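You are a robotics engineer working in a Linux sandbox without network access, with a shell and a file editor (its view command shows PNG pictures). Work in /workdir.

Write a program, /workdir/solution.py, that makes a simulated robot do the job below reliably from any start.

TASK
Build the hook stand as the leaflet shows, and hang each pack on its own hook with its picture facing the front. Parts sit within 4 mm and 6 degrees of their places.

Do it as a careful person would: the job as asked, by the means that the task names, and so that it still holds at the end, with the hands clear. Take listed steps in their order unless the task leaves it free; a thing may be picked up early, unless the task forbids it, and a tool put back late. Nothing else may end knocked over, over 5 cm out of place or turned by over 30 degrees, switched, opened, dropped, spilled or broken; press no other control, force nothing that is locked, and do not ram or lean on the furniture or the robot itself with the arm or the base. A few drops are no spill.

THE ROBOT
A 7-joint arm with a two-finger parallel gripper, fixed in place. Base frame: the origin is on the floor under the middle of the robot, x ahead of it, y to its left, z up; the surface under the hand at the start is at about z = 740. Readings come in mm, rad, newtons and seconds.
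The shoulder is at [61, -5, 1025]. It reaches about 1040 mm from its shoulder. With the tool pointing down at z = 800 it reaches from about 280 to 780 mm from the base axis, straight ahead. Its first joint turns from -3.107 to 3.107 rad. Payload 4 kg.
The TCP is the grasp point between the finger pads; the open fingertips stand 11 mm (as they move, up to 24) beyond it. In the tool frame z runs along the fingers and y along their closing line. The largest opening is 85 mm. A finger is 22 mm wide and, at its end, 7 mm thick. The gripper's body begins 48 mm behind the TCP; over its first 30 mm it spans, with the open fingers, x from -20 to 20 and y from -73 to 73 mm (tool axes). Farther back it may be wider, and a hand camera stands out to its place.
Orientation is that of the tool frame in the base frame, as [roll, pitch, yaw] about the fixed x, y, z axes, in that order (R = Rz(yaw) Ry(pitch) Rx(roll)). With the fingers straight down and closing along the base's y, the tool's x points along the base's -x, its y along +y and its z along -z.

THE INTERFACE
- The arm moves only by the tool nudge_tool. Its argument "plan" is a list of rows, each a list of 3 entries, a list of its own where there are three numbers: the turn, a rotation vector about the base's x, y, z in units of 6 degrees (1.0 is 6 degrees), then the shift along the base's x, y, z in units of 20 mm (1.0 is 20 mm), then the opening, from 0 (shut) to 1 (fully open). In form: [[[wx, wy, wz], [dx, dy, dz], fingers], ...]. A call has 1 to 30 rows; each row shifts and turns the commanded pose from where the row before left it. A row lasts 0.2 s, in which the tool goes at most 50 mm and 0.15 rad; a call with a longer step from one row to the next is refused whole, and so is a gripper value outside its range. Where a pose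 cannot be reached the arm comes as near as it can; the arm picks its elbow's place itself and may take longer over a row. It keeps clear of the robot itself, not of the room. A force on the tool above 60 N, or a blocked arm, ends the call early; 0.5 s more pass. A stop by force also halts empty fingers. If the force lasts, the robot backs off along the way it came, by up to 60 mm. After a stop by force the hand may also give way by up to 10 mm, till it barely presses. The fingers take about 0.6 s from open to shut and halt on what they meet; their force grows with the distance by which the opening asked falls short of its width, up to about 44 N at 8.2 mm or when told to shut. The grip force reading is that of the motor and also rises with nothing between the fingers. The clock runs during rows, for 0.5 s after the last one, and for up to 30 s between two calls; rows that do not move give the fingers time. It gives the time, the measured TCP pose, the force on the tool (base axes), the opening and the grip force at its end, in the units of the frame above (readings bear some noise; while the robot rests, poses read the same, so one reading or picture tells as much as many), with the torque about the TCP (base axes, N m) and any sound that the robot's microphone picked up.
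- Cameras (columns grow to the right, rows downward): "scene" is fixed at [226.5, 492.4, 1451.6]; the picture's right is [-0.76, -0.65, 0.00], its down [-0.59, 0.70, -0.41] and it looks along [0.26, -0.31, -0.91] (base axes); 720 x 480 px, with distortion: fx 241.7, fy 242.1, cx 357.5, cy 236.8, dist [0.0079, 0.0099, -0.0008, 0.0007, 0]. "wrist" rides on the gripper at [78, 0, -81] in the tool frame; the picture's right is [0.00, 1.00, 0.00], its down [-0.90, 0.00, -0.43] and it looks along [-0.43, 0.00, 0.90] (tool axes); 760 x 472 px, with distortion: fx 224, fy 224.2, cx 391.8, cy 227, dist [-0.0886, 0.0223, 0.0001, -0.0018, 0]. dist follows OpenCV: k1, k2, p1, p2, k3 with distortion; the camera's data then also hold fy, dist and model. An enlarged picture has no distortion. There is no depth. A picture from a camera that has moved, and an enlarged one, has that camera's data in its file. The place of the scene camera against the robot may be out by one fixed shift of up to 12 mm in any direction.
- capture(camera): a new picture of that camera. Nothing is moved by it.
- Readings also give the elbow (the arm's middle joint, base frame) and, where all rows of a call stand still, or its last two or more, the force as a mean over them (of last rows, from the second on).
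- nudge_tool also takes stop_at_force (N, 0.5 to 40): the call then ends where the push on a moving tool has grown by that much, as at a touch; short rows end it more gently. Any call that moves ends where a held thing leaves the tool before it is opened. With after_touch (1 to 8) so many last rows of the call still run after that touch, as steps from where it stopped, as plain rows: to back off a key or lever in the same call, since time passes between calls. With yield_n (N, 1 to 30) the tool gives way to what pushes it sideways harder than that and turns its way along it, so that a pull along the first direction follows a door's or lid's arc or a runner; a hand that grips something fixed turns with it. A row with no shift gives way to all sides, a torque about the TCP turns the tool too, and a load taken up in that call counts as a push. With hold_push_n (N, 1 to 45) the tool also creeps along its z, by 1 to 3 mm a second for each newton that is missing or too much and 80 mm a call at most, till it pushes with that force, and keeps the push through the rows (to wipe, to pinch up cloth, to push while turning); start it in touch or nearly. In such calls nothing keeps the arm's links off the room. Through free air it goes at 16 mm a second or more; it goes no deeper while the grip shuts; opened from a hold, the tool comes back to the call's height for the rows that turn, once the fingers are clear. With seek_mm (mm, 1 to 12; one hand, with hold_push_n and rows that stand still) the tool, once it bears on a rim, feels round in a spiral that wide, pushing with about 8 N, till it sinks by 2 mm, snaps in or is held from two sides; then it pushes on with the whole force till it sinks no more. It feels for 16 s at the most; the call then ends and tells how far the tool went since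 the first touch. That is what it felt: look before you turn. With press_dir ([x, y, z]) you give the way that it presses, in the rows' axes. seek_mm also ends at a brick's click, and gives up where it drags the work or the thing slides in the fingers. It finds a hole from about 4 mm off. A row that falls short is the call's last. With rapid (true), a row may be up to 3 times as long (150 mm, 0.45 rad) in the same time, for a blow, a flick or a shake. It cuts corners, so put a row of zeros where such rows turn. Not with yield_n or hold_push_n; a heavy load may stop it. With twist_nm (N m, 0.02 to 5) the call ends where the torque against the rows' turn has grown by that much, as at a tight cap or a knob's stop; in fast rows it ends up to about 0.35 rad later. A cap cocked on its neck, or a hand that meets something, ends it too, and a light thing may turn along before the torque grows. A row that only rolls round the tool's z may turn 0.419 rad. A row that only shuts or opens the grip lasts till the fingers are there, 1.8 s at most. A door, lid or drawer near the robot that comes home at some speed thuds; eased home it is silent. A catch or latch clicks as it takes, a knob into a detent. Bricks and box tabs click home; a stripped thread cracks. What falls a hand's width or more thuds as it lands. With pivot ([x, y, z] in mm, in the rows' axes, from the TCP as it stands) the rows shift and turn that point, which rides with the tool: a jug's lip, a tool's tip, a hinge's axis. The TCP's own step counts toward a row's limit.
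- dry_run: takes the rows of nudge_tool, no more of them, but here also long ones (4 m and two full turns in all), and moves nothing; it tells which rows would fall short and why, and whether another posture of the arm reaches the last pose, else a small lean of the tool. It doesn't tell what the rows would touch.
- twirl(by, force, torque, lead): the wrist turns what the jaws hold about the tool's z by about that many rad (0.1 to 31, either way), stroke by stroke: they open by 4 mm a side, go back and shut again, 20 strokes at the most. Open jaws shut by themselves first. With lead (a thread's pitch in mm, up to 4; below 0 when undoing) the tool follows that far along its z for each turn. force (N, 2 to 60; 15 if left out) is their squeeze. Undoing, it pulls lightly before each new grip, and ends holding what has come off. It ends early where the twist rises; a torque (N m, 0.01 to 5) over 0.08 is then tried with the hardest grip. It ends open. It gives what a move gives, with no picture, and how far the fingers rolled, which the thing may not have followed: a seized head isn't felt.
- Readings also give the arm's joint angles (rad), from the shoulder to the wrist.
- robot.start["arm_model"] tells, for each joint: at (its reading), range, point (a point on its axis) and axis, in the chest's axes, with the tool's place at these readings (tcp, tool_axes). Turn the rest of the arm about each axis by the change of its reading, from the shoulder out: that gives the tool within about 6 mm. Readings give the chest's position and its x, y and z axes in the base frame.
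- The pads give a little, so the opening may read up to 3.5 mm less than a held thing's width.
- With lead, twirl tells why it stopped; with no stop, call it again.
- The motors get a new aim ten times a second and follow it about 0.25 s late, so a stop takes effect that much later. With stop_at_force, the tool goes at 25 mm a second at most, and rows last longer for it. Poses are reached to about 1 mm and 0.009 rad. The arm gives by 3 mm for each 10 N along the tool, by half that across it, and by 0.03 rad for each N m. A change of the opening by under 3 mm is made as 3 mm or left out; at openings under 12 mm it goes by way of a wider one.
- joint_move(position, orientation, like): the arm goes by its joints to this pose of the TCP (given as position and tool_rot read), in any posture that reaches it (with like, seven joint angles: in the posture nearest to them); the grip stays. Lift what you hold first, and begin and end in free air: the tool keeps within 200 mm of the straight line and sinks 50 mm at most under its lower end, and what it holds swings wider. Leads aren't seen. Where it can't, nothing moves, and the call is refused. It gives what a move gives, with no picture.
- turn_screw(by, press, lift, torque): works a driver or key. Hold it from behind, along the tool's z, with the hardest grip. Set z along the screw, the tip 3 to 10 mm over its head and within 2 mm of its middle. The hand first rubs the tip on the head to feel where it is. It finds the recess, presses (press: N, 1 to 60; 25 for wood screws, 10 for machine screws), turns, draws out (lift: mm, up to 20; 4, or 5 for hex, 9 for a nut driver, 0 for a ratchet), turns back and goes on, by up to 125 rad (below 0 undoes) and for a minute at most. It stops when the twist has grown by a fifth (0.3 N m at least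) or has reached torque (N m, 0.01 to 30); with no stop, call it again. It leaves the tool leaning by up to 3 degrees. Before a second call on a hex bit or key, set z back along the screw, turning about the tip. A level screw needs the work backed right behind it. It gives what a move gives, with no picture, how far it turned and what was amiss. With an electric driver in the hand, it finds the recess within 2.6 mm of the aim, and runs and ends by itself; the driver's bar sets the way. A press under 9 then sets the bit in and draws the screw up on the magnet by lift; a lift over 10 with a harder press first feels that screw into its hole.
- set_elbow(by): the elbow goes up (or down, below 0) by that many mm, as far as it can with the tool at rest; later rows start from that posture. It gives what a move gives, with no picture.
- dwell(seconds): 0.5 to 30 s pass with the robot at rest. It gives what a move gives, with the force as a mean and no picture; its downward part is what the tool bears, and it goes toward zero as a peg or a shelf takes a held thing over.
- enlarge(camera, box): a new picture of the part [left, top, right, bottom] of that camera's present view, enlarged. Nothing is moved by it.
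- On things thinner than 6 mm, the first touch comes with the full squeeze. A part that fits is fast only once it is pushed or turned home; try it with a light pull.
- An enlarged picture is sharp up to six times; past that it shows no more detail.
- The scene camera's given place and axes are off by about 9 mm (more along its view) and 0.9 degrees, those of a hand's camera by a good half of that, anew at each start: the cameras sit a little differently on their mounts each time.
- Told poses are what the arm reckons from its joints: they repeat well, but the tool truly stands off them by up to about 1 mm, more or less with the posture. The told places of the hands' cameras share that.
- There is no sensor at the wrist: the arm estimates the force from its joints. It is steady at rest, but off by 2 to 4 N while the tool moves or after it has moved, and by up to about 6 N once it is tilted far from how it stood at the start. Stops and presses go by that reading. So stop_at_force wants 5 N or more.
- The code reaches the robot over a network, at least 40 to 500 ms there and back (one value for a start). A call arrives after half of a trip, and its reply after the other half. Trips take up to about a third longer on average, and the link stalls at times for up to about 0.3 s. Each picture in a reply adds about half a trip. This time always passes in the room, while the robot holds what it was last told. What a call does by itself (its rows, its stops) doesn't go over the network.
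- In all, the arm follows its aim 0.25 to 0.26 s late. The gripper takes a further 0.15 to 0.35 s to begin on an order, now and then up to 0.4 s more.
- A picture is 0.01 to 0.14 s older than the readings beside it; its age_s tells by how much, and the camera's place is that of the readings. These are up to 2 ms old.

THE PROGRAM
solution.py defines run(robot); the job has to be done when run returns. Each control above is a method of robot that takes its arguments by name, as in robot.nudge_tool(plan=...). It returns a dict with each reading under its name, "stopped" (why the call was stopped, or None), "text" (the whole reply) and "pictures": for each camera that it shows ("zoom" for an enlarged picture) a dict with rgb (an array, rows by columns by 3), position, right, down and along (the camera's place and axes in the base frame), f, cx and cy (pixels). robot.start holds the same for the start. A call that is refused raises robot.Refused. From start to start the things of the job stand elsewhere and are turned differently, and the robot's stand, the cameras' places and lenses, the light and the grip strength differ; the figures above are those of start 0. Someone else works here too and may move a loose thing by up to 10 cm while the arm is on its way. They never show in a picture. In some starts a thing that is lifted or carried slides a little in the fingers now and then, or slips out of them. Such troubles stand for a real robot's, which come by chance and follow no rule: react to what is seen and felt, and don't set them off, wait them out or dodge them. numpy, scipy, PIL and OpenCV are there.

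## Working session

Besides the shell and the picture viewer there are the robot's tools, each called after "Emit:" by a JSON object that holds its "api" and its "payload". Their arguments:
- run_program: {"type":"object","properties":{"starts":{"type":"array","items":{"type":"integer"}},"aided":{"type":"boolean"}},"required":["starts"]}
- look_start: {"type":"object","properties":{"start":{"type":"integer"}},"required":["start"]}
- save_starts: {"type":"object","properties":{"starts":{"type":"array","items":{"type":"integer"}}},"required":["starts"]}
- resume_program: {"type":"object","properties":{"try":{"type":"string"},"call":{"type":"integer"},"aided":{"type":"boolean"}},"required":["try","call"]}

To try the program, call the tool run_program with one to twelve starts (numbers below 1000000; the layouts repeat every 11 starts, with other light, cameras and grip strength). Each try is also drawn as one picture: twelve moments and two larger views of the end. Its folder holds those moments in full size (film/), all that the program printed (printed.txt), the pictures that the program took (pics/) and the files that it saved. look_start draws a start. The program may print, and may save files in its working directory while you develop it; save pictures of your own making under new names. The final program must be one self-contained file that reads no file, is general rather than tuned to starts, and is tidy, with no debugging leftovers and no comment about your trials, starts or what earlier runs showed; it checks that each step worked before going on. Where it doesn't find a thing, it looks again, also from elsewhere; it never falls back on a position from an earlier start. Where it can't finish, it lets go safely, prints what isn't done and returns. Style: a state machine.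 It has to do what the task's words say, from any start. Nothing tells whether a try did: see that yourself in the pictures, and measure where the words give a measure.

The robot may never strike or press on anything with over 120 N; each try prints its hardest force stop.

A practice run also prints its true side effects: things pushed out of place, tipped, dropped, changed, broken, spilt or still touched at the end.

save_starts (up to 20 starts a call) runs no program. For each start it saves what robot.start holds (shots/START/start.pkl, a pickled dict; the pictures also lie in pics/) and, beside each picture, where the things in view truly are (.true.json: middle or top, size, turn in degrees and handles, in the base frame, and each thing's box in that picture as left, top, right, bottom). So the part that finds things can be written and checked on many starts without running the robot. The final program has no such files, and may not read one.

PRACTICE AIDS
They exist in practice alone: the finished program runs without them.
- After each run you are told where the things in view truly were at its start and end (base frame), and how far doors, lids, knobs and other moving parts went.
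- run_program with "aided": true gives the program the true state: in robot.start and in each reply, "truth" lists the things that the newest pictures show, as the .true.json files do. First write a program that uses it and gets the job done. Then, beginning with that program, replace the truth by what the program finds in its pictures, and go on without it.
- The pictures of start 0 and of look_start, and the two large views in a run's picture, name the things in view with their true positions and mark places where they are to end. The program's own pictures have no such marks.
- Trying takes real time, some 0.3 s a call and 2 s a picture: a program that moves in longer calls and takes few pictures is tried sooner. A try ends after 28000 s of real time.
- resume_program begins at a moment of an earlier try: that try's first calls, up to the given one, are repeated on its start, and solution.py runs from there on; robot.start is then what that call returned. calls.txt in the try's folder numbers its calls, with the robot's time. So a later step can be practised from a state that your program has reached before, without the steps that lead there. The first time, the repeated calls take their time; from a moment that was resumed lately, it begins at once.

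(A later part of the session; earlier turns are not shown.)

```bash
cd /workdir; cat src/f_planner.py
```

```text
# -------------------------------------------------------------------------- planning

BACK_OFF = 70.0
CLEAR_HEIGHT = TABLE_Z + 195
# Leans of the hand (degrees) for which there is room at the stand.
EASY_LEAN = {POST_KIND: 30, BAR_KIND: 30, HOOK_KIND: 40, PACK_KIND: 0}
# A way to move a part: which twin of it is taken and by which grasp, where it goes (to a slot
# of the stand, or else to a pose on the bench), and the openings to take and to leave it with.
Plan = collections.namedtuple("Plan", "twin grasp slot spot take leave")
# What the hand is like on a journey: its opening, and a held body in the tool's frame.
Cargo = collections.namedtuple("Cargo", "opening load")


def moving_bodies(tool, cargo):
    hand = hand_at(tool, cargo.opening)
    return [hand, Body(cargo.load.shape, tool @ cargo.load.pose)] if cargo.load else [hand]


def room(movers, obstacles, enough=12.0):
    """The least gap between the moving bodies and the obstacles."""
    least = enough
    for mover in movers:
        lowest = mover.lowest
        least = min(least, lowest - TABLE_Z + 3)
        for obstacle in obstacles:
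            if obstacle.highest > lowest - least:
                least = mover.clearance(obstacle, least)
            if least < 0:
                return least
    return least


def is_clear(path, cargo, obstacles, needed):
    return all(ease(tool) > -3 and room(moving_bodies(tool, cargo), obstacles, needed) >= needed
               for tool in [path[0], *subdivide(path, 16, 6)])


def within_reach(tool, by_leaning):
    """The pose drawn toward the robot, or leaned outward, until the arm reaches it."""
    for _ in range(60):
        joints, stretch = posture(tool)
        if stretch < FULL_STRETCH - 4 and joints[5] < WRIST_BEND - 0.04:
            break
        here = shift(*tool[:3, 3]) @ turn(Z_AXIS, bearing(tool[:3, 3]))
        tool = here @ (turn(Y_AXIS, -1) if by_leaning else shift(-4)) @ inverse(here) @ tool
    return tool


def shortfall(tool, cargo, height):
    return height - min(body.lowest for body in moving_bodies(tool, cargo))


def hoist(tool, cargo, obstacles, height, needed):
    """A free path from this pose up to where the hand and its load are above `height`."""
    for slant, by_leaning in itertools.product((0, -0.4, 0.3), (False, True)):
        path = [tool]
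        while len(path) < 16 and shortfall(path[-1], cargo, height) > 0.5:
            rise = min(25, shortfall(path[-1], cargo, height))
            outward = turn(Z_AXIS, bearing(path[-1][:3, 3]))[:2, 0]
            path.append(within_reach(shift(*slant * rise * outward, rise) @ path[-1], by_leaning))
        if is_clear(path, cargo, obstacles, needed):
            return path
    return None


def crossing(start, end, cargo, obstacles, height, needed):
    """A free path between two raised poses that keeps every joint within its range."""
    first, last = posture(start)[0], posture(end)[0]
    distance, _ = gap(start, end)
    count = math.ceil(max(distance / 35, np.abs(last - first).max() / 0.13, 1))
    for inward in (0, 70, 150):
        path = [start]
        for share in np.arange(1, count) / count:
            tool = tool_at(first + share * (last - first))
            outward = turn(Z_AXIS, bearing(tool[:3, 3]))[:2, 0]
            tool = shift(*-inward * math.sin(math.pi * share) * outward,
                         max(0, shortfall(tool, cargo, height))) @ tool
            path.append(within_reach(tool, False))
        if is_clear(path + [end], cargo, obstacles, needed):
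            return path + [end]
    return None


def route(start, end, cargo, obstacles):
    """Three paths, up, across and down, that lead from one pose to another; or None."""
    height = CLEAR_HEIGHT
    needed = min(room(moving_bodies(tool, cargo), obstacles, 9) for tool in (start, end)) - 1.5
    up, down = (hoist(tool, cargo, obstacles, height, needed) for tool in (start, end))
    across = up and down and crossing(up[-1], down[-1], cargo, obstacles, height, needed)
    return (up, across, down[::-1]) if across else None


def reach_margin(way, grasp):
    """How far inside its limits the arm stays when it takes a part along this way."""
    seat = way[-1] @ grasp.pose
    if seat[2, 2] > -0.45:
        return -math.inf
    return min(ease(seat), ease(way[0] @ grasp.pose), ease(seat @ shift(z=-BACK_OFF)))


def reach_cost(way, grasp):
    margin = reach_margin(way, grasp)
    return 2 * max(0.0, 25 - margin) if margin > 0 else math.inf


def finger_room(part, way, grasp, obstacles):
    """The opening with which the hand can take or leave the part there, and the gap it has."""
    seat, seated = way[-1] @ grasp.pose, Body(part.shape, way[-1])
    shut = [hand_at(pose @ grasp.pose, grasp.width + 2)
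            for pose in [way[0], *subdivide(way, 12, 6)]]
    least, best = room(shut, obstacles, 6), (0.0, -math.inf)
    if shut[-1].lowest < TABLE_Z + 2 or least < 1.5:
        return best
    for spare in (22, 14, 8):
        opened = [hand_at(seat @ shift(z=-back), grasp.width + spare)
                  for back in np.linspace(0, BACK_OFF, 5)]
        free = min(least, room(opened, obstacles, 6), opened[0].clearance(seated, 6) + 1.5)
        if free > best[1] + 1:
            best = grasp.width + spare, free
        if free > least - 1:
            break
    return best


class Planner:
    """Chooses grasps that suit both where a part is and where it has to go."""

    def __init__(self, bench):
        self.bench = bench

    def way_in(self, part, slot, spot):
        """The poses that lead the part to a slot of the stand, or to a spot on the bench."""
        if slot is None:
            return [shift(z=25) @ spot, spot]
        place = self.bench.place(part.kind, slot)
        return [place @ offset for offset in part.kind.way_in]

    def goals(self, part):
        return [(slot, None) for slot in self.bench.free_slots(part)]

    def holds(self, part, held):
        """Yields the ways to hold the part, as (cost, twin, grasp, way out)."""
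        for twin in part.kind.twins:
            if held:
                yield 0, twin, held._replace(pose=inverse(twin) @ held.pose), None
                continue
            way_out = [pose @ twin for pose in self.bench.way_out(part)]
            for grasp in part.kind.grasps:
                cost = grasp.cost + reach_cost(way_out, grasp)
                if cost < math.inf:
                    yield cost, twin, grasp, way_out

    def choose(self, part, goals, held=None, first_fit=False):
        """The best plan for one of the goals, or None.  `held` is a grasp already taken."""
        obstacles = self.bench.bodies(part)
        loose = [body for body in obstacles if getattr(body, "holder", None) is None
                 and body is not self.bench.foot]
        holds, ways = list(self.holds(part, held)), [self.way_in(part, *goal) for goal in goals]
        options = sorted((hold[0] + reach_cost(way, hold[2]), index, number)
                         for index, hold in enumerate(holds) for number, way in enumerate(ways))
        best, lowest, takes = None, math.inf, {}
        for cost, index, number in options[:500]:
            if cost >= lowest or (best and first_fit):
                break
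            _, twin, grasp, way_out = holds[index]
            if index not in takes:
                takes[index] = (0, 6) if held else finger_room(part, way_out, grasp, obstacles)
            take, spare = takes[index]
            if spare < 1.5:
                continue
            leave, free = finger_room(part, ways[number], grasp, obstacles)
            cost += 5 * (6 - spare) + 5 * (6 - free)
            if free < 1.5 or cost >= lowest:
                continue
            ends = [ways[number][0]] + ([] if held else [way_out[0]])
            cargo = Cargo(grasp.width, Body(part.shape, inverse(grasp.pose)))
            if (room([Body(part.shape, pose) for pose in ways[number]], loose) > 2
                    and all(hoist(end @ grasp.pose, cargo, obstacles, CLEAR_HEIGHT, 1.5)
                            for end in ends)):
                best, lowest = Plan(twin, grasp, *goals[number], take, leave), cost
        return best

    def free_spots(self, part, rest, view):
        """Goals on bare stretches of the bench, with the part lying in this way."""
        obstacles, wood = self.bench.bodies(part), view.share("wood", TABLE_Z)
        near = bearing(self.bench.foot.middle)
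        spots = sorted(grid(span(45, 5), np.arange(380, 681, 30)),
                       key=lambda spot: abs(spot[0]) * 3 + abs(spot[1] - 500))
        ground = grid(span(rest.width / 2 + 30, 6), span(rest.length / 2 + 20, 6), [0])
        goals = []
        for offset, radius in spots:
            patch = around(near + offset, radius, TABLE_Z + rest.height)
            body = Body(part.shape, patch @ turn(Z_AXIS, 90) @ rest.pose)
            if (len(goals) < 48 and view.look_up(wood, carry(patch, ground)).min() > 0.3
                    and all(body.clearance(other, 50) >= 50 for other in obstacles)):
                angles = range(0, 360, 30) if rest.length < 100 else (90, 270)
                goals += [(None, patch @ turn(Z_AXIS, angle) @ rest.pose) for angle in angles]
        return goals

    def stopover(self, part, view, held=None):
        """A plan that sets the part down on a free spot from which it can go to its place."""
        pose, holder = part.pose, part.holder
        for rest in part.kind.rests:
            onward = []
            for goal in self.free_spots(part, rest, view):
                part.pose, part.holder = goal[1], None
                if self.choose(part, self.goals(part), first_fit=True):
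                    onward.append(goal)
            part.pose, part.holder = pose, holder
            plan = self.choose(part, onward, held)
            if plan:
                return plan
        return None

    def set_down(self, part, view, held=None):
        """A plan that sets the part down anywhere where there is room."""
        plans = (self.choose(part, self.free_spots(part, rest, view), held)
                 for rest in part.kind.rests)
        return next(filter(None, plans), None)

    def easy_grasps(self, parts):
        """Grasps of these parts that leave room at the stand and, on the block, can be had."""
        kind = parts[0].kind
        easy = [grasp for grasp in kind.grasps if abs(grasp.lean) <= EASY_LEAN[kind]]
        for way in [self.bench.way_out(part) for part in parts if part.holder]:
            ways = [[pose @ twin for pose in way] for twin in kind.twins]
            easy = [grasp for grasp in easy if any(reach_margin(way, grasp) > 3 for way in ways)]
        return sorted(easy, key=lambda grasp: grasp.cost)

    def reach_test(self):
        """A test of whether the arm reaches all places of a stand on a foot at some pose."""
        places = []
        for step in self.bench.steps[::-1]:
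            kind, easy = step[0].kind, self.easy_grasps(step)
            places += [([self.bench.drawn_place(kind, slot) @ offset for offset in kind.way_in], easy)
                       for slot in range(len(step)) if easy]

        def test(foot, margin):
            return all(any(reach_margin([foot @ way[0], foot @ way[-1]], grasp) > margin
                           for grasp in easy) for way, easy in places)
        return test

    def foot_goal(self, obstacles):
        """The nearest free pose of the foot at which the whole stand is well within reach."""
        foot, in_reach = self.bench.foot, self.reach_test()
        moves = sorted(grid(np.arange(6, 121, 6), span(60, 20), span(16, 4)),
                       key=lambda move: move[0] + abs(move[1]) / 20 + 2 * abs(move[2]))
        for margin, (distance, aside, spin) in itertools.product((18, 8), moves):
            back = -distance * turn(Z_AXIS, bearing(foot.middle) + aside)[:3, 0]
            goal = shift(*back) @ foot.pose @ turn(Z_AXIS, spin)
            if in_reach(goal, margin) and not self.in_the_way(goal, obstacles):
                return goal
        return None

    def in_the_way(self, goal, obstacles):
        """The obstacles that the foot would brush on its way to this pose."""
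        foot = self.bench.foot
        sweep = [Body(FOOT, pose) for pose in subdivide([foot.pose, goal], 15, 6)]
        return [other for other in obstacles
                if min(body.clearance(other, 6) for body in sweep) < foot.clearance(other, 6) - 0.5]

    def drag(self, goal):
        """A plan that takes the socket that is farther from its goal there.

        The foot swings about its other socket meanwhile.
        """
        foot = self.bench.foot
        now, then = (carry(pose, [socket[:3, 3] for socket in SOCKETS])
                     for pose in (foot.pose, goal))
        obstacles = self.bench.bodies(foot)
        for end in np.argsort(-np.linalg.norm(then - now, axis=1)):
            along = (then[end] - now[1 - end]) * (2 * end - 1)
            spot = shift(*then[end]) @ turn(Z_AXIS, math.degrees(math.atan2(along[1], along[0])))
            spot = spot @ inverse(SOCKETS[end])
            for grasp in sorted(FOOT_KIND.grasps, key=lambda grasp: grasp.cost):
                if (grasp.pose[0, 3] > 0) == end and reach_margin([spot, foot.pose], grasp) > 3:
                    (take, spare), (leave, free) = (finger_room(foot, [pose], grasp, obstacles)
                                                    for pose in (foot.pose, spot))
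                    if min(spare, free) > 1.5:
                        return Plan(UPRIGHT, grasp, None, spot, take, leave)
        return None

    def straddle(self):
        """A plan that puts the open fingers astride the fitted bar, between two hooks."""
        bar, place = self.bench.bar, self.bench.place(BAR_KIND, 0)
        for grasp in sorted(BETWEEN_HOOKS, key=lambda grasp: grasp.cost + reach_cost([place], grasp)):
            opening, free = finger_room(bar, [place], grasp, self.bench.bodies(bar))
            if free > 1.5 and reach_margin([place], grasp) > 3:
                return Plan(UPRIGHT, grasp, 0, None, opening, opening)
        return None


def viewpoints(body, camera_place, start, obstacles):
    """Poses that give the hand camera a good view of the body, the best first, with the sight."""
    rated, now = [], posture(start)[0]
    points = carry(body.pose, body.shape.points[::8])
    for roll, lean, aside, farther in itertools.product(
            (180, 135, 225, 90, 270, 50, 310), (-20, 0, 20, 40), (0, -0.5, 0.5), (0, 90)):
        tool = turn(Z_AXIS, bearing(body.middle)) @ turn(Y_AXIS, -lean) @ turn(Z_AXIS, roll)
        tool = tool @ POINT_DOWN
        sight = tool[:3, :3] @ unit(np.array([-0.14, aside, 1]))
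        eye = body.middle - (max(200, 2.0 * body.shape.radius) + farther) * sight
        tool[:3, 3] = eye - tool[:3, :3] @ camera_place[:3, 3]
        if ease(tool) > 8 and sight[2] < -0.7:
            cost = (15 * np.abs(posture(tool)[0] - now).max() + farther / 4 + abs(lean) / 4
                    + 10 * abs(aside))
            if body.shape is PACK:
                cost += 200 * max(0, 0.5 - abs(body.pose[:3, 1] @ sight))
            hidden = np.any([other.blocks(eye, points) for other in obstacles
                             if other is not body], axis=0)
            rated.append((cost + 150 * hidden.mean(), tool, sight))
    for _, tool, sight in sorted(rated, key=lambda view: view[0]):
        if room([hand_at(tool, FULL_OPENING)], obstacles, 25) >= 25 and tool[2, 3] > TABLE_Z + 90:
            yield tool, sight
```

```bash
cd /workdir; cat src/g_job.py
```

```text
# --------------------------------------------------------------------- state machine

State = enum.Enum("State", "FIND_FOOT CALIBRATE SURVEY SET_FOOT CHOOSE APPROACH GRIP CARRY "
                           "INSERT RELEASE VERIFY STRAIGHTEN REVIEW PARK DONE")
# How far things are sought from where they should be: shifts (mm) and turns (degrees).
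ON_BENCH = [(8, 8, 0, 0, 0, 5), (30, 30, 0, 0, 0, 12)]
ON_STAND = [(6, 6, 0, 0, 0, 2), (30, 30, 0, 0, 0, 6)]
JUST_TAKEN = [(2, 1, 1, 0.5, 1, 0.5), (9, 1, 1, 0.5, 1, 0.5)]
IN_HAND = [(slide, 1, slide, 0.5, slide, 0.5) for slide in (2, 7, 18, 5)]
CLEAR_SIGHTING = 0.63
TRIES_PER_PART = 7
TROUBLES_IN_ALL = 25


def overview(direction, radius=440):
    return around(direction, radius, 1270) @ turn(Y_AXIS, -10) @ HALF_TURN @ POINT_DOWN


def retreat(path, tool):
    """The poses of the path that the tool has passed, the latest first."""
    left = gap(tool, path[-1])[0]
    return [path[0], *(pose for pose in path[1:] if gap(pose, path[-1])[0] > left)][::-1]


class Job:
    """Each state is a method that does one step, checks it and names the next state."""

    def __init__(self, robot):
        self.robot = robot
        self.arm = Arm(robot)
        self.camera = Camera(robot, self.arm)
        self.bench = Bench()
        self.planner = Planner(self.bench)
        self.view = None  # the latest map of the bench
        self.part = self.plan = None  # what is being worked on, and how
        self.load = None  # the held part, in the tool's frame
        self.troubles = 0

    def run(self):
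        state = State.FIND_FOOT
        while state is not State.DONE:
            try:
                state = getattr(self, state.name.lower())()
            except (Trouble, self.robot.Refused) as trouble:
                print(f"{state.name}: {trouble}")
                state = self.recover(state, trouble)
        undone = [part.name for part in self.bench.parts if not part.home]
        print("Not in place: " + ", ".join(undone) if undone else "The stand is complete.")

    def recover(self, state, trouble):
        self.troubles += 1
        if self.part and not isinstance(trouble, Moved):
            self.part.tries += 1
        if isinstance(trouble, Dropped):
            self.load = None
            self.part.pose, self.part.holder, self.part.home = None, None, False
        if state is State.PARK:
            return State.DONE
        if self.troubles > TROUBLES_IN_ALL:
            return State.PARK
        if state in (State.FIND_FOOT, State.CALIBRATE):
            return State.FIND_FOOT if self.troubles < 4 else State.PARK
        return State.SURVEY

    # Moving.

    def obstacles(self):
        return self.bench.bodies(self.part) if self.load else self.bench.bodies()

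    def go(self, poses, **options):
        """Moves the tool and makes sure that a held part came along."""
        arrived = self.arm.move(poses, **options) if len(poses) else True
        if self.load:
            self.part.pose = self.arm.pose @ self.load.pose
            if not self.gripping():
                raise Dropped(f"the {self.part.name} left the fingers")
        return arrived

    def gripping(self):
        grasp = self.plan.grasp
        return max(grasp.width - 5, grasp.ask + 0.6) < self.arm.width < grasp.width + 3

    def paths_to(self, target):
        return route(self.arm.aim, target, Cargo(self.arm.opening, self.load), self.obstacles())

    def travel(self, target, watch=False):
        """Goes up, across and down; with `watch` it looks at the bench before going down."""
        paths = self.paths_to(target)
        if not paths:
            raise Trouble("no free way")
        up, across, down = paths
        arrived = self.go(up[1:] + across[1:])
        if self.arm.swivel > 0.9:
            self.arm.raise_elbow()
        if not arrived:
            raise Trouble("stopped on the way")
        if watch:
            self.watch()
        if not self.go(down[1:], guard=15, settle=3):
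            self.go(retreat(down, self.arm.pose))
            raise Trouble("stopped on the way down")

    # Looking.

    def measure(self, thing, frame, freedoms, picture):
        """The best fit of the thing's outline; a wider search has to do better to count."""
        best = thing
        for freedom in freedoms:
            found = locate(best, frame, freedom, [picture], self.bench.bodies(thing), rivals=6)
            if best is thing or found.rating > best.rating + 0.02:
                best = found
        return best

    def measure_at_rest(self, thing, picture):
        if thing.holder:
            return self.measure(thing, thing.pose @ thing.kind.pivot, [thing.kind.play], picture)
        return self.measure(thing, shift(*thing.middle), ON_BENCH, picture)

    def measure_load(self, freedoms=IN_HAND):
        """Measures how the part sits in the fingers; returns how far it has slid."""
        part = self.part
        frame = self.arm.pose @ shift(z=fingertip(self.plan.grasp.width) - 12)
        found = self.measure(part, frame, freedoms, self.camera.close_up(part.corners))
        if found.rating < CLEAR_SIGHTING:
            raise Trouble(f"cannot make out the {part.name} in the fingers")
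        slid = np.linalg.norm(found.corners - part.corners, axis=1).max()
        part.pose, self.load.pose = found.pose, inverse(self.arm.pose) @ found.pose
        return slid

    def measure_stand(self, support):
        """Measures where the stand is, by its foot or by a part of it."""
        foot, picture = self.bench.foot, self.camera.close_up(support.corners)
        found = self.measure(support, shift(*support.middle), ON_STAND, picture)
        if found.rating < CLEAR_SIGHTING:
            raise Moved(f"the {support.name} is not where it was")
        self.bench.move(foot, found.pose @ inverse(support.pose) @ foot.pose)

    def on_view(self, thing, picture):
        """Whether the picture shows enough of the thing to judge where it is."""
        length = sum(outline.weights.sum()
                     for outline in outlines(thing, [picture], self.bench.bodies(thing)))
        return length > 2.5 * thing.shape.radius and picture.inside(picture.project(thing.middle))

    def watch(self):
        """Makes sure that the things in view still stand where they did."""
        picture = self.camera.wide()
        for thing in self.obstacles():
            if isinstance(thing, Thing) and not thing.holder and self.on_view(thing, picture):
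                found = self.measure(thing, shift(*thing.middle), ON_BENCH[:1], picture)
                if found.rating < 0.55 or gap(found.pose, thing.pose)[0] > 6:
                    raise Moved(f"the {thing.name} is not where it was")

    def close_ups(self, thing, count=3):
        """Yields pictures of the thing, each from another side."""
        self.arm.opening = self.arm.opening if self.load else FULL_OPENING
        taken = []
        for tool, sight in viewpoints(thing, self.camera.place, self.arm.aim, self.obstacles()):
            if all(sight @ other < 0.85 for other in taken) and self.paths_to(tool):
                self.travel(tool)
                yield self.camera.close_up(thing.corners, 25)
                taken.append(sight)
                if len(taken) == count:
                    return

    def read_facing(self, pack, picture):
        """Turns the pack's pose so that its picture is at the front; True if it was not."""
        front = faces_front(pack, picture, self.bench.bodies(pack), self.bench.white)
        pack.facing_known |= front is not None
        if front is False:
            pack.pose = pack.pose @ HALF_TURN
        return front is False

    def inspect_pack(self, pack):
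        for picture in self.close_ups(pack):
            found = self.measure_at_rest(pack, picture)
            if found.rating < CLEAR_SIGHTING:
                raise Moved(f"the {pack.name} is not where it was")
            pack.pose = found.pose
            self.read_facing(pack, picture)
            if pack.facing_known:
                return
        raise Trouble(f"cannot tell which way the {pack.name} faces")

    # Handling.

    def hover_over(self, thing, plan):
        """Brings the open hand near its grasp and measures the thing from there."""
        self.arm.opening = plan.take
        self.travel(thing.pose @ plan.grasp.pose @ shift(z=-BACK_OFF), watch=True)
        picture = self.camera.close_up(thing.corners, 20)
        found = self.measure_at_rest(thing, picture)
        if found.rating < CLEAR_SIGHTING or gap(found.pose, thing.pose)[0] > 10:
            raise Moved(f"the {thing.name} is not where it was")
        self.bench.move(thing, found.pose)
        return picture

    def take(self, thing):
        """Shuts the fingers on the thing; where that fails, the hand draws back."""
        grasp = self.plan.grasp
        seat = thing.pose @ grasp.pose
        self.go([seat @ shift(z=-BACK_OFF)], step=15, settle=0)
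        if self.go([seat], step=8, guard=10):
            self.arm.set_opening(grasp.ask)
            if self.gripping():
                return
        self.let_go(self.plan.take)
        raise Trouble(f"could not take hold of the {thing.name}")

    def let_go(self, opening):
        self.arm.set_opening(opening)
        self.load = None
        self.go([self.arm.aim @ shift(z=-20), self.arm.aim @ shift(z=-BACK_OFF)], step=12, settle=3)

    def adopt(self, plan):
        """Takes up a plan; from now on the part is known by the twin that the plan uses."""
        self.plan = plan
        self.part.pose = self.part.pose @ plan.twin
        if self.load:
            self.load.pose = self.load.pose @ plan.twin
        return State.CARRY if self.load else State.APPROACH

    def way_in(self):
        return self.planner.way_in(self.part, self.plan.slot, self.plan.spot)

    def held_grasp(self):
        return self.plan.grasp._replace(pose=inverse(self.load.pose))

    # States.

    def find_foot(self):
        foot, start = self.bench.foot, bearing(self.arm.pose[:3, 3])
        self.arm.opening = FULL_OPENING
        self.go([within_reach(shift(z=max(0, 1130 - self.arm.aim[2, 3])) @ self.arm.aim, False)])
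        for offset in (0, 25, -25, 50):
            if self.arm.swivel > 0.9:
                with contextlib.suppress(self.robot.Refused):
                    self.arm.unwind(overview(start + offset))
        foot.pose = None
        for offset in (0, 35, 70, 105, -35, -70, -105):
            self.travel(overview(float(np.clip(start + offset, -150, 150))))
            picture = self.camera.wide()
            self.bench.white = white_of([picture])
            found = search(foot, TopView([picture], self.bench.white), [], uncalibrated=True)
            if found:
                foot.pose = laid_flat(found.pose)
                return State.CALIBRATE
        raise Trouble("the foot is nowhere to be seen")

    def calibrate(self):
        """Looks at the foot from several sides to learn how the camera sits on the hand."""
        foot, pictures, seen = self.bench.foot, [], []
        direction, radius = bearing(foot.middle), radius_of(foot.middle)
        for roll, lean, z in ((180, 0, 1160), (90, 12, 1045), (50, 25, 1045), (180, 0, 1045),
                              (270, 12, 1045), (305, 25, 1045)):
            tool = around(direction, min(radius - 60 - 4 * lean, 590), z)
            self.travel(within_reach(tool @ turn(Y_AXIS, -lean) @ turn(Z_AXIS, -roll) @ POINT_DOWN,
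                                     False))
            picture = self.camera.close_up(foot.corners, 22)
            found = locate(foot, shift(*foot.middle), (28, 28, 18, 1.5, 1.5, 3), [picture], [])
            if found.rating > 0.7:
                pictures.append(picture)
                seen.append(found)
        if len(seen) < 4:
            raise Trouble("the foot was not seen often enough")
        correction, foot.pose, misfit = solve_mount(pictures, seen)
        if misfit > 4:
            raise Trouble("the views of the foot disagree")
        self.camera.mount = self.camera.mount @ correction
        return State.SURVEY

    def survey(self):
        """Finds every thing on the bench, looking from further places while one is missing."""
        bench, pictures = self.bench, []
        self.arm.opening = self.arm.opening if self.load else FULL_OPENING
        middle = bearing(bench.foot.middle)
        things = [thing for thing in (bench.foot, bench.block, *bench.parts)
                  if thing.holder is None and not (self.load and thing is self.part)]
        guesses = {thing: thing.pose for thing in things}
        for places in ([(26, 440), (0, 440), (-28, 440)], [(-14, 350), (14, 350), (48, 440)],
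                       [(15, 520), (-15, 520), (-50, 440)]):
            for offset, radius in places:
                self.travel(within_reach(overview(middle + offset, radius), False))
                pictures.append(self.camera.wide())
            bench.white = white_of(pictures)
            self.view = TopView(pictures, bench.white)
            things = [thing for thing in things if not self.find(thing)]
            if not bench.leaflets:
                bench.leaflets = search_leaflets(self.view, bench.bodies())
            if not things:
                break
        for thing in things:
            if thing is bench.foot:
                raise Trouble("the foot is not to be seen")
            thing.pose = None
        return State.CHOOSE

    def find(self, thing):
        """Finds a thing in the latest map; True if it is there."""
        bench = self.bench
        if thing.holder:
            return True
        if thing.pose is not None:
            found = locate(thing, shift(*thing.middle), ON_BENCH[0], self.view.pictures,
                           bench.bodies(thing))
            if found.rating > 0.62:
                if gap(found.pose, thing.pose)[0] > 4:
                    bench.move(thing, found.pose)
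                return True
        others = [body for body in bench.bodies(thing) if getattr(body, "holder", None) is not thing]
        found = search(thing, self.view, others)
        if not found:
            return False
        if thing is bench.block and thing.pose is None:
            for part, seat in zip(bench.posts + bench.hooks, BLOCK_HOLES + BLOCK_RAIL):
                part.pose, part.holder = found.pose @ seat, thing
            thing.pose = found.pose
        bench.move(thing, found.pose)
        thing.facing_known = thing.kind is not PACK_KIND
        return True

    def set_foot(self):
        """Draws the foot nearer by its sockets, since the stand would be out of reach."""
        foot, planner = self.bench.foot, self.planner
        self.part = None
        foot.tries += 1
        others, loose = self.bench.bodies(foot), [self.bench.bar, *self.bench.packs]
        goal = planner.foot_goal(others)
        if goal is None:
            return self.clear_way(planner.foot_goal(self.bench.bodies(foot, *loose)), others)
        for _ in SOCKETS:
            self.plan = planner.drag(goal)
            if not self.plan:
                break
            self.hover_over(foot, self.plan)
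            self.take(foot)
            self.go([self.plan.spot @ self.plan.grasp.pose], step=5, guard=25)
            self.bench.move(foot, laid_flat(self.arm.pose @ inverse(self.plan.grasp.pose)))
            self.let_go(self.plan.leave)
            self.measure_stand(foot)
        return State.CHOOSE

    def clear_way(self, goal, others):
        """Plans to set aside a part that keeps the foot from this goal."""
        for self.part in self.planner.in_the_way(goal, others) if goal is not None else ():
            plan = self.planner.set_down(self.part, self.view)
            if plan:
                return self.adopt(plan)
        return State.CHOOSE

    def choose(self):
        """Takes the next part in the leaflet's order and plans its move."""
        bench, planner = self.bench, self.planner
        if self.load:
            return self.replan()
        if (not any(part.holder is bench.foot for part in bench.parts) and bench.foot.tries < 3
                and not planner.reach_test()(bench.foot.pose, 6)):
            return State.SET_FOOT
        for step in bench.steps:
            parts = [part for part in step if not part.home and part.pose is not None
                     and part.tries < TRIES_PER_PART and bench.free_slots(part)]
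            # The middle pack goes first, while there is room beside its hook.
            parts.sort(key=lambda part: (part.tries, part.slot != 1, radius_of(part.middle)))
            for self.part in parts:
                if not self.part.facing_known:
                    self.inspect_pack(self.part)
                plan = planner.choose(self.part, planner.goals(self.part))
                if plan:
                    return self.adopt(plan)
            for self.part in parts:
                plan = planner.stopover(self.part, self.view)
                if plan:
                    self.part.tries += 1
                    return self.adopt(plan)
        self.part = None
        return State.STRAIGHTEN if bench.fitted(PACK_KIND) else State.PARK

    def replan(self):
        """Plans anew for the part as it now sits in the fingers."""
        part, planner, held = self.part, self.planner, self.held_grasp()
        plan = None
        if part.tries < TRIES_PER_PART:
            plan = (planner.choose(part, planner.goals(part), held)
                    or planner.stopover(part, self.view, held))
        plan = plan or planner.set_down(part, self.view, held)
        if not plan:
            print(f"CHOOSE: nowhere to put the {part.name}")
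            return State.PARK
        return self.adopt(plan)

    def approach(self):
        part = self.part
        picture = self.hover_over(part, self.plan)
        if part.kind is PACK_KIND and self.read_facing(part, picture):
            return State.CHOOSE
        way_out, obstacles = self.bench.way_out(part), self.bench.bodies(part)
        if finger_room(part, way_out, self.plan.grasp, obstacles)[1] < 0.5:
            part.tries += 1
            return State.CHOOSE
        return State.GRIP

    def grip(self):
        """Takes the part, looks whether it sits in the fingers as meant, and lifts it clear."""
        part = self.part
        self.take(part)
        self.load = Body(part.shape, inverse(self.plan.grasp.pose))
        part.pose = self.arm.pose @ self.load.pose
        try:
            self.measure_load(JUST_TAKEN)
        except Trouble:
            self.let_go(self.plan.take)
            raise
        way = [pose @ inverse(self.load.pose) for pose in self.bench.way_out(part)]
        if not self.go(way[-2::-1], step=8, guard=14):
            self.go(way[-1:], step=8, guard=14)
            self.let_go(self.plan.take)
            raise Trouble(f"the {part.name} does not come free")
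        part.holder = None
        return State.CARRY

    def carry(self):
        self.travel(self.way_in()[0] @ inverse(self.load.pose), watch=True)
        return State.INSERT

    def insert(self):
        """Measures part and place, leads the part in gently and checks that it has arrived."""
        part, kind = self.part, self.part.kind
        if self.measure_load() > 10:
            return State.CHOOSE
        if self.plan.slot is not None:
            self.measure_stand(self.bench.bar if kind is HOOK_KIND else self.bench.foot)
        way = self.way_in()
        tools = [pose @ inverse(self.load.pose) for pose in way]
        press = shift(z=-kind.press if self.plan.slot is not None else -1)
        self.go(tools[:1], step=10)
        self.go([tool for tool in tools[1:-1] for _ in range(3)] + [press @ tools[-1]],
                step=6, guard=kind.guard, settle=3)
        self.measure_load()
        if gap(part.pose @ kind.pivot, way[-1] @ kind.pivot)[0] < 5:
            return State.RELEASE
        print(f"INSERT: the {part.name} did not go in")
        part.tries += 1
        back = [tool for tool in retreat(tools, self.arm.pose) for _ in range(2)]
        if not self.go(back, step=6, guard=10):
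            return State.RELEASE  # it is wedged in its place, and settles once it is free
        return State.INSERT if part.tries < TRIES_PER_PART else State.CHOOSE

    def release(self):
        part = self.part
        part.pose = self.way_in()[-1]
        if self.plan.slot is not None:
            part.slot, part.holder = self.plan.slot, self.bench.foot
        self.let_go(self.plan.leave)
        return State.VERIFY

    def verify(self):
        """Looks whether the part has stayed where it was put."""
        part, bench = self.part, self.bench
        first = self.camera.close_up(part.corners, 20)
        seen = False
        for picture in itertools.chain([first], self.close_ups(part, 2)):
            found = self.measure_at_rest(part, picture)
            if found.rating > CLEAR_SIGHTING:
                seen = True
                if part.holder:
                    part.pose = found.pose
                    if not bench.sits_well(part):
                        self.measure_stand(bench.foot)
                        part.pose = found.pose
                    part.home = bench.sits_well(part)
                if part.home and part.kind in (POST_KIND, BAR_KIND):
                    part.pose = bench.place(part.kind, part.slot)
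                if part.home or not part.holder:
                    return State.CHOOSE
        if not seen:
            raise Dropped(f"the {part.name} did not stay where it was put")
        print(f"VERIFY: the {part.name} does not sit well")
        part.tries += 1
        return State.CHOOSE

    def straighten(self):
        """Eases the bar back with a finger, for the packs draw the posts forward in their play."""
        bench, plan = self.bench, self.planner.straddle()
        if plan and bench.bar.tries < TRIES_PER_PART:
            bench.bar.tries += 1
            self.arm.opening = plan.take
            self.travel(bench.place(BAR_KIND, 0) @ plan.grasp.pose @ shift(z=-BACK_OFF))
            self.measure_stand(bench.foot)
            seat = bench.place(BAR_KIND, 0) @ plan.grasp.pose
            touch, pushed = (shift(*bench.foot.pose[:3, 1] * (plan.take / 2 - 4 + y)) @ seat
                             for y in (-5, 5.5))
            self.go([seat @ shift(z=-BACK_OFF)], step=15, settle=0)
            if self.go([seat], step=8, guard=10):
                self.go([blend(seat, touch, 0.5), pushed], step=1.5, guard=8)
                self.go([touch], step=0.6, settle=0)
                self.go([seat], step=3, settle=0)
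            self.let_go(plan.take)
        return State.REVIEW

    def review(self):
        bench = self.bench
        for _ in self.close_ups(bench.bar, 1):
            self.measure_stand(bench.foot)
            for part in bench.parts:
                if part.home:
                    picture = self.camera.close_up(part.corners, 20)
                    found = self.measure_at_rest(part, picture)
                    part.pose = found.pose
                    if not bench.sits_well(part) or found.rating < CLEAR_SIGHTING:
                        print("review:", part.name, round(found.rating, 2), self.on_view(part, picture), bench.sits_well(part))
        return State.PARK

    def park(self):
        """Lets go of what is still held, just above the bench, and takes the hand away."""
        if self.load:
            down = shift(z=TABLE_Z - self.part.lowest) @ self.arm.aim
            with contextlib.suppress(Trouble):
                self.go([down], step=8, guard=8)
            self.let_go(self.plan.grasp.width + 16)
        self.travel(overview(bearing(self.arm.pose[:3, 3])))
        return State.DONE


def run(robot):
    Job(robot).run()
```

```bash
cd /workdir; cat dev/wrap.py dev/drops.py dev/lib.py dev/brief.py dev/sheet.py dev/t7.py
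```

```text
# ======================= development wrapper =======================
import pickle, time, traceback, os
np.set_printoptions(precision=1, suppress=True, linewidth=200)
_LOG = open('log.txt', 'w'); _N = [0]; _TRUTH = {}
_print = print
def _log(*a): _print(*a, file=_LOG, flush=True)
def print(*a): _print(*a); _log('PRINT', *a)
class _Spy:
    def __init__(s, r): s.r = r; s.start = r.start; s.Refused = r.Refused; s.n = 0; s.t = 0
    def __getattr__(s, name):
        def call(**k):
            rep = getattr(s.r, name)(**k); s.n += 1
            if rep.get('truth'): _TRUTH['t'] = rep['truth']
            if 'position' in rep and name != 'enlarge':
                s.t = rep['time_s']
                T = shift(*rep['position']); T[:3, :3] = Rotation.from_euler('xyz', rep['tool_rot']).as_matrix()
                snd = [l for l in rep['text'].split('\n') if 'sound' in l.lower() or 'hear' in l.lower()]
                _log(f"   #{s.n} t{s.t:.0f} {name[:5]} n{len(k.get('plan', []))} g{k.get('stop_at_force')} p{np.array(rep['position'])} F{np.array(rep['force'])} w{rep['grip_width']} f{rep['finger_force']} dq{np.abs(np.array(rep['joint angles']) - posture(T)[0]).max():.2f} e{ease(T):.0f}", rep['stopped'] or '', *snd)
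            return rep
        return call
def _overlay(pic, body, others):
    im = pic.rgb[:, :, ::-1].copy()
    for u in [u for o in outlines(body, [pic], others, 3000) for u in o.pixels]: cv2.circle(im, (int(round(u[0] * 8)), int(round(u[1] * 8))), 7, (255, 255, 0), -1, 8, 3)
    return im
_WIDE = [0]; _wide = Camera.wide
def _w(self):
    p = _wide(self); _WIDE[0] = p.focal; return p
Camera.wide = _w
_measure = Job.measure
def _m(self, thing, frame, freedom, picture):
    f = _measure(self, thing, frame, freedom, picture); _N[0] += 1
    d = inverse(thing.pose) @ f.pose
    _log(f" {'w' if abs(picture.focal - _WIDE[0]) < 0.01 else 'm'}{_N[0]} {thing.name} r{f.rating:.2f} v{f.on_view:.0f} f{picture.focal:.0f} d{d[:3, 3]} {np.degrees(rotation_between(np.eye(4), d))} at{f.middle}")
    tr = None
    if _TRUTH.get('t'):
        key = {'po': 'post', 'cr': 'crossbar', 'fo': 'foot', 'bl': 'bag clip', 'gr': 'jar label', 'pu': 'sachet', 'ho': 'hook block' if 'block' in thing.name else 'loop hook'}[thing.name[:2]]
        c = sorted([t for t in _TRUTH['t'] if key in t['name']], key=lambda t: np.linalg.norm(f.middle - t['centre']))
        if c:
            tr = c[0]; e = f.middle - tr['centre']
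            if abs(picture.focal - _WIDE[0]) > 0.01 or np.abs(e).max() > 5: _log(f"      err{e} tilt {math.degrees(math.acos(min(1, abs(f.pose[2, 2])))):.1f}/{tr['tilt']} yaw {heading(f.pose):.0f}/{tr['yaw']:.0f}")
    others = self.bench.bodies(thing)
    if abs(picture.focal - _WIDE[0]) > 0.01 or f.rating < 0.66:
        cv2.imwrite(f'm{_N[0]:03d}.jpg', _overlay(picture, f, others), [1, 85])
    names = {id(v): k for k, v in globals().items() if isinstance(v, Shape)}
    if not hasattr(picture, 'tag'):
        picture.tag = _N[0]; cv2.imwrite(f'p{_N[0]:03d}.jpg', picture.rgb[:, :, ::-1], [1, 97])
    pickle.dump(dict(pic=picture.tag, pose=picture.pose, focal=picture.focal, centre=picture.centre, tool=picture.hand.pose, width=self.arm.width, name=thing.name, shape=names[id(thing.shape)], guess=thing.pose, found=f.pose, rating=f.rating, frame=frame, freedom=freedom, white=self.bench.white, truth=tr, others=[(names[id(o.shape)], o.pose) for o in others]), open(f'm{_N[0]:03d}.pkl', 'wb'))
    return f
Job.measure = _m
_front = faces_front
def faces_front(*a):
    v = _front(*a); _log(' facing', a[0].name, v); return v
def _wrap(name):
    fn = getattr(Job, name)
    def w(self):
        t0 = time.process_time()
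        _log(name.upper(), self.part.name if self.part else '')
        r = fn(self)
        if name == 'choose' and self.plan and self.part:
            g = self.plan.grasp
            _log(f'  plan {self.part.name} slot {self.plan.slot} lean {math.degrees(math.acos(min(1, abs(g.pose[2, 2])))):.0f} cost {g.cost} open {self.plan.take}/{self.plan.leave}')
        if name == 'park' and _TRUTH.get('t'):
            self.camera.wide()
        if name in ('park', 'survey') and _TRUTH.get('t'):
            _log('   TRUE', [(t['name'][:9], [int(v) for v in t['centre']], int(t['yaw']), t['tilt']) for t in _TRUTH['t'] if any(k in t['name'] for k in ('post', 'bar', 'loop', 'pack', 'foot'))])
        if name == 'calibrate': _log('  mount', self.camera.mount[:3, 3], np.degrees(rotation_between(np.eye(4), self.camera.mount)))
        if name == 'survey':
            _log('  ', [(getattr(b, 'name', 'leaflet'), b.middle.round().tolist(), round(heading(b.pose))) for b in self.bench.bodies() if not getattr(b, 'holder', None)])
            pickle.dump(dict(white=self.view.white, pics=[dict(rgb=cv2.imencode('.jpg', p.rgb, [1, 97])[1], pose=p.pose, focal=p.focal, centre=p.centre, tool=p.hand.pose, width=self.arm.width) for p in self.view.pictures], bodies=[(b.name, b.pose, b.holder and b.holder.name, b.slot) for b in (self.bench.foot, self.bench.block, *self.bench.parts)], leaflets=[l.pose for l in self.bench.leaflets], truth=_TRUTH.get('t')), open(f'survey{self.robot.n}.pkl', 'wb'))
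        if time.process_time() - t0 > 4: _log(f'  cpu {time.process_time() - t0:.1f}')
        return r
    setattr(Job, name, w)
for _s in State:
    if _s is not State.DONE: _wrap(_s.name.lower())
def run(robot):
    try: Job(_Spy(robot)).run()
    except Exception: _log(traceback.format_exc()); raise

# ======================= drop data collection (practice only) =======================
def _pack(p, width): return dict(rgb=cv2.imencode('.jpg', p.rgb, [1, 97])[1], pose=p.pose, focal=p.focal, centre=p.centre, tool=p.hand.pose, width=width)
def run(robot):
    job = Job(_Spy(robot)); B = job.bench
    job.find_foot(); job.calibrate(); job.survey()
    rng = np.random.default_rng(int(abs(B.foot.pose[0, 3]) * 1000))
    middle = bearing(B.foot.middle); names = {id(v): k for k, v in globals().items() if isinstance(v, Shape)}
    def shots():
        out = []; job.arm.opening = FULL_OPENING; seen = []
        for offset in (26, 0, -28):
            job.travel(overview(middle + offset)); out.append(_pack(job.camera.wide(), 85)); seen += [t for t in _TRUTH['t'] if t not in seen]
        return out, seen
    before, truth0 = shots(); first = before; bodies0 = [(names[id(b.shape)], b.pose) for b in B.bodies()]
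    order = [B.posts[0], B.hooks[2], B.bar, B.hooks[1], B.packs[1], B.posts[1], B.packs[0], B.hooks[0], B.packs[2]]
    for i, part in enumerate(order):
        try:
            job.part = part
            old = [(names[id(b.shape)], b.pose) for b in B.bodies()]
            slot = part.slot if part.slot is not None else int(rng.integers(2 if part.kind is POST_KIND else 3))
            plan = None
            for part.pose in (part.pose, part.pose @ HALF_TURN)[:1 + (part.kind is PACK_KIND)]:
                plan = job.planner.choose(part, [(slot, None)])
                if plan: break
            if not plan: _print('no plan', part.name); continue
            job.adopt(plan); job.hover_over(part, plan); job.grip()
            up, across, down = job.paths_to(job.way_in()[0] @ inverse(job.load.pose))
            path = up[1:] + across[1:] + down[1:]
            k = max(1, int(len(path) * rng.uniform(0.05, 0.85)))
            job.arm.move(path[:k][:-1] or path[:1], settle=0); job.arm.opening = plan.grasp.width + 14
            job.arm.move(path[k - 1:k + 2], settle=4)
            at = job.arm.pose @ job.load.pose
            job.load = None; part.pose = part.holder = None
            now, truth = shots()
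            key = {'po': 'post', 'cr': 'crossbar', 'bl': 'bag clip', 'gr': 'jar label', 'pu': 'sachet', 'ho': 'loop hook'}[part.name[:2]]
            new = sorted([t for t in truth if key in t['name']], key=lambda t: -min([np.linalg.norm(np.subtract(t['centre'], o['centre'])) for o in truth0 if o['name'] == t['name']] or [0]))
            t = new[0] if new else None
            _print(part.name, 'from', carry(at, part.shape.middle).round(), 'to', t and (t['centre'], t['tilt'], t['foot_top_z']))
            close = []
            if t and t['centre'][2] > 700:
                r = part.shape.radius + 10
                ball = Body(Shape([(-r * .8, r * .8, -r * .8, r * .8, -15, 15)], spacing=10), shift(*t['centre']) @ shift(*rng.normal(0, 4, 3)))
                close = [_pack(p, 85) for p in job.close_ups(ball, 3)]
            pickle.dump(dict(shape=names[id(part.shape)], name=part.name, colour=part.colour, before=before, first=first, now=now, close=close, truth=t, all=truth, white=B.white, old=old, bodies0=bodies0, bodies=[(names[id(b.shape)], b.pose) for b in B.bodies()], at=at), open(f'drop{i}.pkl', 'wb'))
            before, truth0 = now, truth
        except Trouble as e:
            _print('trouble', part.name, e)
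            if job.load: job.let_go(job.plan.take)
            part.pose = part.holder = None
            try: before, truth0 = shots()
            except Trouble: return
import pickle,sys,time,glob
_src=''.join(open(f).read() for f in sorted(glob.glob('/workdir/src/*.py')))
exec(compile(_src,'all','exec'))
np.set_printoptions(precision=2,suppress=True,linewidth=180)
def tpose(t,off=(0,0,0)):
    return shift(t['centre'][0],t['centre'][1],t['foot_top_z'][0])@turn(Z_AXIS,t['yaw'])@shift(*off)
def yaw_of(p): return math.degrees(math.atan2(p[1,0],p[0,0]))
def overlay(pic,bodies,others=()):
    im=pic.rgb[:,:,::-1].copy()
    for b in bodies:
        for u in [u for o in outlines(b,[pic],[x for x in list(bodies)+list(others) if x is not b],4000) for u in o.pixels]: cv2.circle(im,(int(round(u[0]*8)),int(round(u[1]*8))),6,(255,255,0),-1,8,3)
    return im
def sheet(ims,cols,sc,out='a'):
    ims=[cv2.resize(i,(int(760*sc),int(473*sc)),interpolation=cv2.INTER_AREA) for i in ims]
    while len(ims)%cols: ims.append(ims[0]*0)
    cv2.imwrite(f'/workdir/v/{out}.jpg',np.vstack([np.hstack(ims[i:i+cols]) for i in range(0,len(ims),cols)]),[1,92])

def load_m(run,n):
    d=pickle.load(open(f'/workdir/runs/{run}/m{n:03d}.pkl','rb'))
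    pic=Picture.__new__(Picture); pic.rgb=cv2.imread(f'/workdir/runs/{run}/p{d["pic"]:03d}.jpg')[:,:,::-1].copy()
    pic.pose=d['pose']; pic.focal=d['focal']; pic.centre=d['centre']; pic.size=np.array(pic.rgb.shape[1::-1]); pic._tones={}; pic._masks={}
    pic.hand=hand_at(d['tool'],min(85,d['width']))
    d['body']=Body(globals()[d['shape']],d['guess']); d['oth']=[Body(globals()[n],p) for n,p in d['others']]; d['picture']=pic
    return d
def remeasure(run,ns,show=True,cols=3,sc=0.62):
    ims=[]
    for n in ns:
        d=load_m(run,n); t0=time.time(); f=locate(d['body'],d['frame'],d['freedom'],[d['picture']],d['oth']); e=inverse(d['guess'])@f.pose
        print(n,d['name'],f'old {d["rating"]:.2f} new {f.rating:.2f} v{f.on_view:.0f}',e[:3,3].round(1),np.degrees(rotation_between(np.eye(4),e)).round(1),f.middle.round(1),f'{time.time()-t0:.2f}s')
        ims.append(overlay(d['picture'],[f],d['oth']))
    if show: sheet(ims,cols,sc)
import sys,re,glob,ast,numpy as np,math
def final(line):
    T=ast.literal_eval(line.split('TRUE')[1].strip()); f=[t for t in T if t[0].startswith('stand')]
    if not f: return 'no foot in view'
    f=f[0]; a=math.radians(f[2]); out=[]
    for t in T:
        if t is f: continue
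        d=np.array(t[1][:2])-f[1][:2]; x=d@[math.cos(a),math.sin(a)]; y=d@[-math.sin(a),math.cos(a)]
        out.append(f"{t[0][:2]}({x:.0f},{y:.0f},{t[1][2]-740} y{(t[2]-f[2]+45)%(90 if t[0][:2]=='sq' else 180 if t[0][:2]=='cr' else 360)-45} t{t[3]})")
    return ' '.join(sorted(out))
for run in sys.argv[1:]:
  for d in sorted(glob.glob(f'/workdir/runs/{run}*')):
    try: L=open(d+'/log.txt').read().split('\n')
    except Exception: continue
    print('=====',d.split('/')[-1]); state=''; last=None; plans=[]
    for i,l in enumerate(L):
        if re.match('[A-Z_]+ ',l) and not l.startswith('PRINT'): state=l
        say=False
        if l.startswith('PRINT') or l.startswith('Traceback'): say=True
        m=re.match(r' ([mw])\d+ .* r([\d.]+) v\d+ f\d+ d\[(.*?)\] \[(.*?)\]',l)
        if m:
            dd=np.array(m[3].split(),float); rr=np.array(m[4].split(),float)
            say=float(m[2])<0.7 or np.abs(dd).max()>5 or np.abs(rr).max()>5
            if L[i+1].strip().startswith('err'):
                e=np.array(re.search(r'err\[(.*?)\]',L[i+1])[1].split(),float)
                say=say or np.abs(e).max()>2.6
                l=l.split(' at[')[0]+' '+L[i+1].strip()
        m=re.match(r'   #\d+ .* F\[(.*?)\] w.* dq([\d.]+) e(-?\d+) (.*)',l)
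        if m: say=np.abs(np.array(m[1].split(),float)).max()>11 or m[4].strip()!='' or float(m[2])>1.2; l=l.split('; the comm')[0]
        if l.startswith('  plan') and 'slot None' in l: say=True
        if l.startswith('  cpu') and float(l.split()[1])>25: say=True
        if 'TRUE' in l: last=l
        if say: print(f'[{state.strip()}]',re.sub(' +',' ',l)[:200])
    if last: print('END',final(last))
import sys,cv2,numpy as np
# usage: sheet.py out cols scale flip files...
out,cols,sc,flip=sys.argv[1],int(sys.argv[2]),float(sys.argv[3]),int(sys.argv[4])
ims=[]
for f in sys.argv[5:]:
    im=cv2.imread(f)
    if im is None: im=np.zeros((472,760,3),np.uint8)
    if flip: im=im[::-1,::-1].copy()
    im=cv2.resize(im,(int(760*sc),int(473*sc)),interpolation=cv2.INTER_AREA)
    cv2.putText(im,f.split('/')[-1][:-4],(3,14),0,0.5,(0,255,255),1)
    ims.append(im)
while len(ims)%cols: ims.append(np.zeros_like(ims[0]))
cv2.imwrite('/workdir/v/'+out+'.jpg',np.vstack([np.hstack(ims[i:i+cols]) for i in range(0,len(ims),cols)]),[1,92])
exec(open('/workdir/dev/lib.py').read())
NAMES={'foot':'stand foot','hook block':'hook block','crossbar':'crossbar','blue pack':'bag clip pack','green pack':'jar label pack','purple pack':'drying sachet pack'}
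def bench_of(s):
    L=pickle.load(open(f'runs/008_start{s}/log.pkl','rb'))
    T={t['name']:t for l in L for t in l['truth']}
    B=Bench()
    for th in (B.foot,B.block,B.bar,*B.packs): th.pose=tpose(T[NAMES[th.name]])
    for p,o in zip(B.posts+B.hooks,BLOCK_HOLES+BLOCK_RAIL): p.pose=B.block.pose@o; p.holder=B.block
    B.leaflets=[Body(LEAFLET,tpose(T['leaflet'],(0,-96,0)))]
    m=pickle.load(open(f'runs/008_start{s}/mount.pkl','rb'))
    P=[Picture(l,hand_at(l['tool'],l['width']),m) for l in L[:3]]
    B.view=TopView(P,white_of(P))
    return B
def desc(part,plan,Pl):
    g=plan.grasp; lean=math.degrees(math.acos(min(1,abs(g.pose[2,2]))))*-np.sign(g.pose[2,0])*np.sign(g.pose[2,2])
    w=Pl.way_in(part,plan.slot,plan.spot)
    return f"{part.name[:2]}{plan.slot if plan.slot is not None else '_SPOT'} l{lean:.0f} c{g.cost:.0f} o{plan.take-g.width:.0f}/{plan.leave-g.width:.0f} e{ease(part.pose@plan.twin@g.pose):.0f}/{reach_margin(w,g):.0f}"
def simulate(B):
    Pl=Planner(B); line=''; ok=True
    if not Pl.reach_test()(B.foot.pose,6):
        g=Pl.foot_goal(B.bodies(B.foot))
        if g is None: line+='NOGOAL '
        else:
            line+='DRAG %.0f/%.0f '%gap(g,B.foot.pose)
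            for k in range(2):
                pl=Pl.drag(g)
                if pl is None: line+='NODRAG '; break
                B.move(B.foot,pl.spot)
    for step in B.steps:
        for k in range(8):
            parts=sorted([p for p in step if not p.home],key=lambda p:(p.slot!=1,radius_of(p.middle)))
            if not parts: break
            for part in parts:
                plan=Pl.choose(part,Pl.goals(part))
                if plan: break
            if not plan:
                for part in parts:
                    plan=Pl.stopover(part,B.view)
                    if plan: break
            if not plan:
                line+=f'| {part.name[:4]} NONE '; ok=False; part.slot=B.free_slots(part)[0]; part.pose=B.place(part.kind,part.slot); part.holder=B.foot; part.home=True; continue
            line+='| '+desc(part,plan,Pl)+' '; g=plan.grasp; part.pose=part.pose@plan.twin; w=Pl.way_in(part,plan.slot,plan.spot)
            if route(B.way_out(part)[0]@g.pose,w[0]@g.pose,Cargo(g.width,Body(part.shape,inverse(g.pose))),B.bodies(part)) is None: line+='NOROUTE '; ok=False
            part.pose=w[-1]; part.holder=None
            if plan.slot is not None: part.slot=plan.slot; part.holder=B.foot; part.home=True
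            if route(w[-1]@g.pose@shift(z=-BACK_OFF),around(bearing(B.foot.middle),440,1100)@HALF_TURN@POINT_DOWN,Cargo(plan.leave,None),B.bodies()) is None: line+='NOLEAVE '; ok=False
    return ok,line
if __name__=='__main__':
  for s in range(11):
    t0=time.time(); ok,line=simulate(bench_of(s)); print(s,line,round(time.time()-t0,1),flush=True)
```

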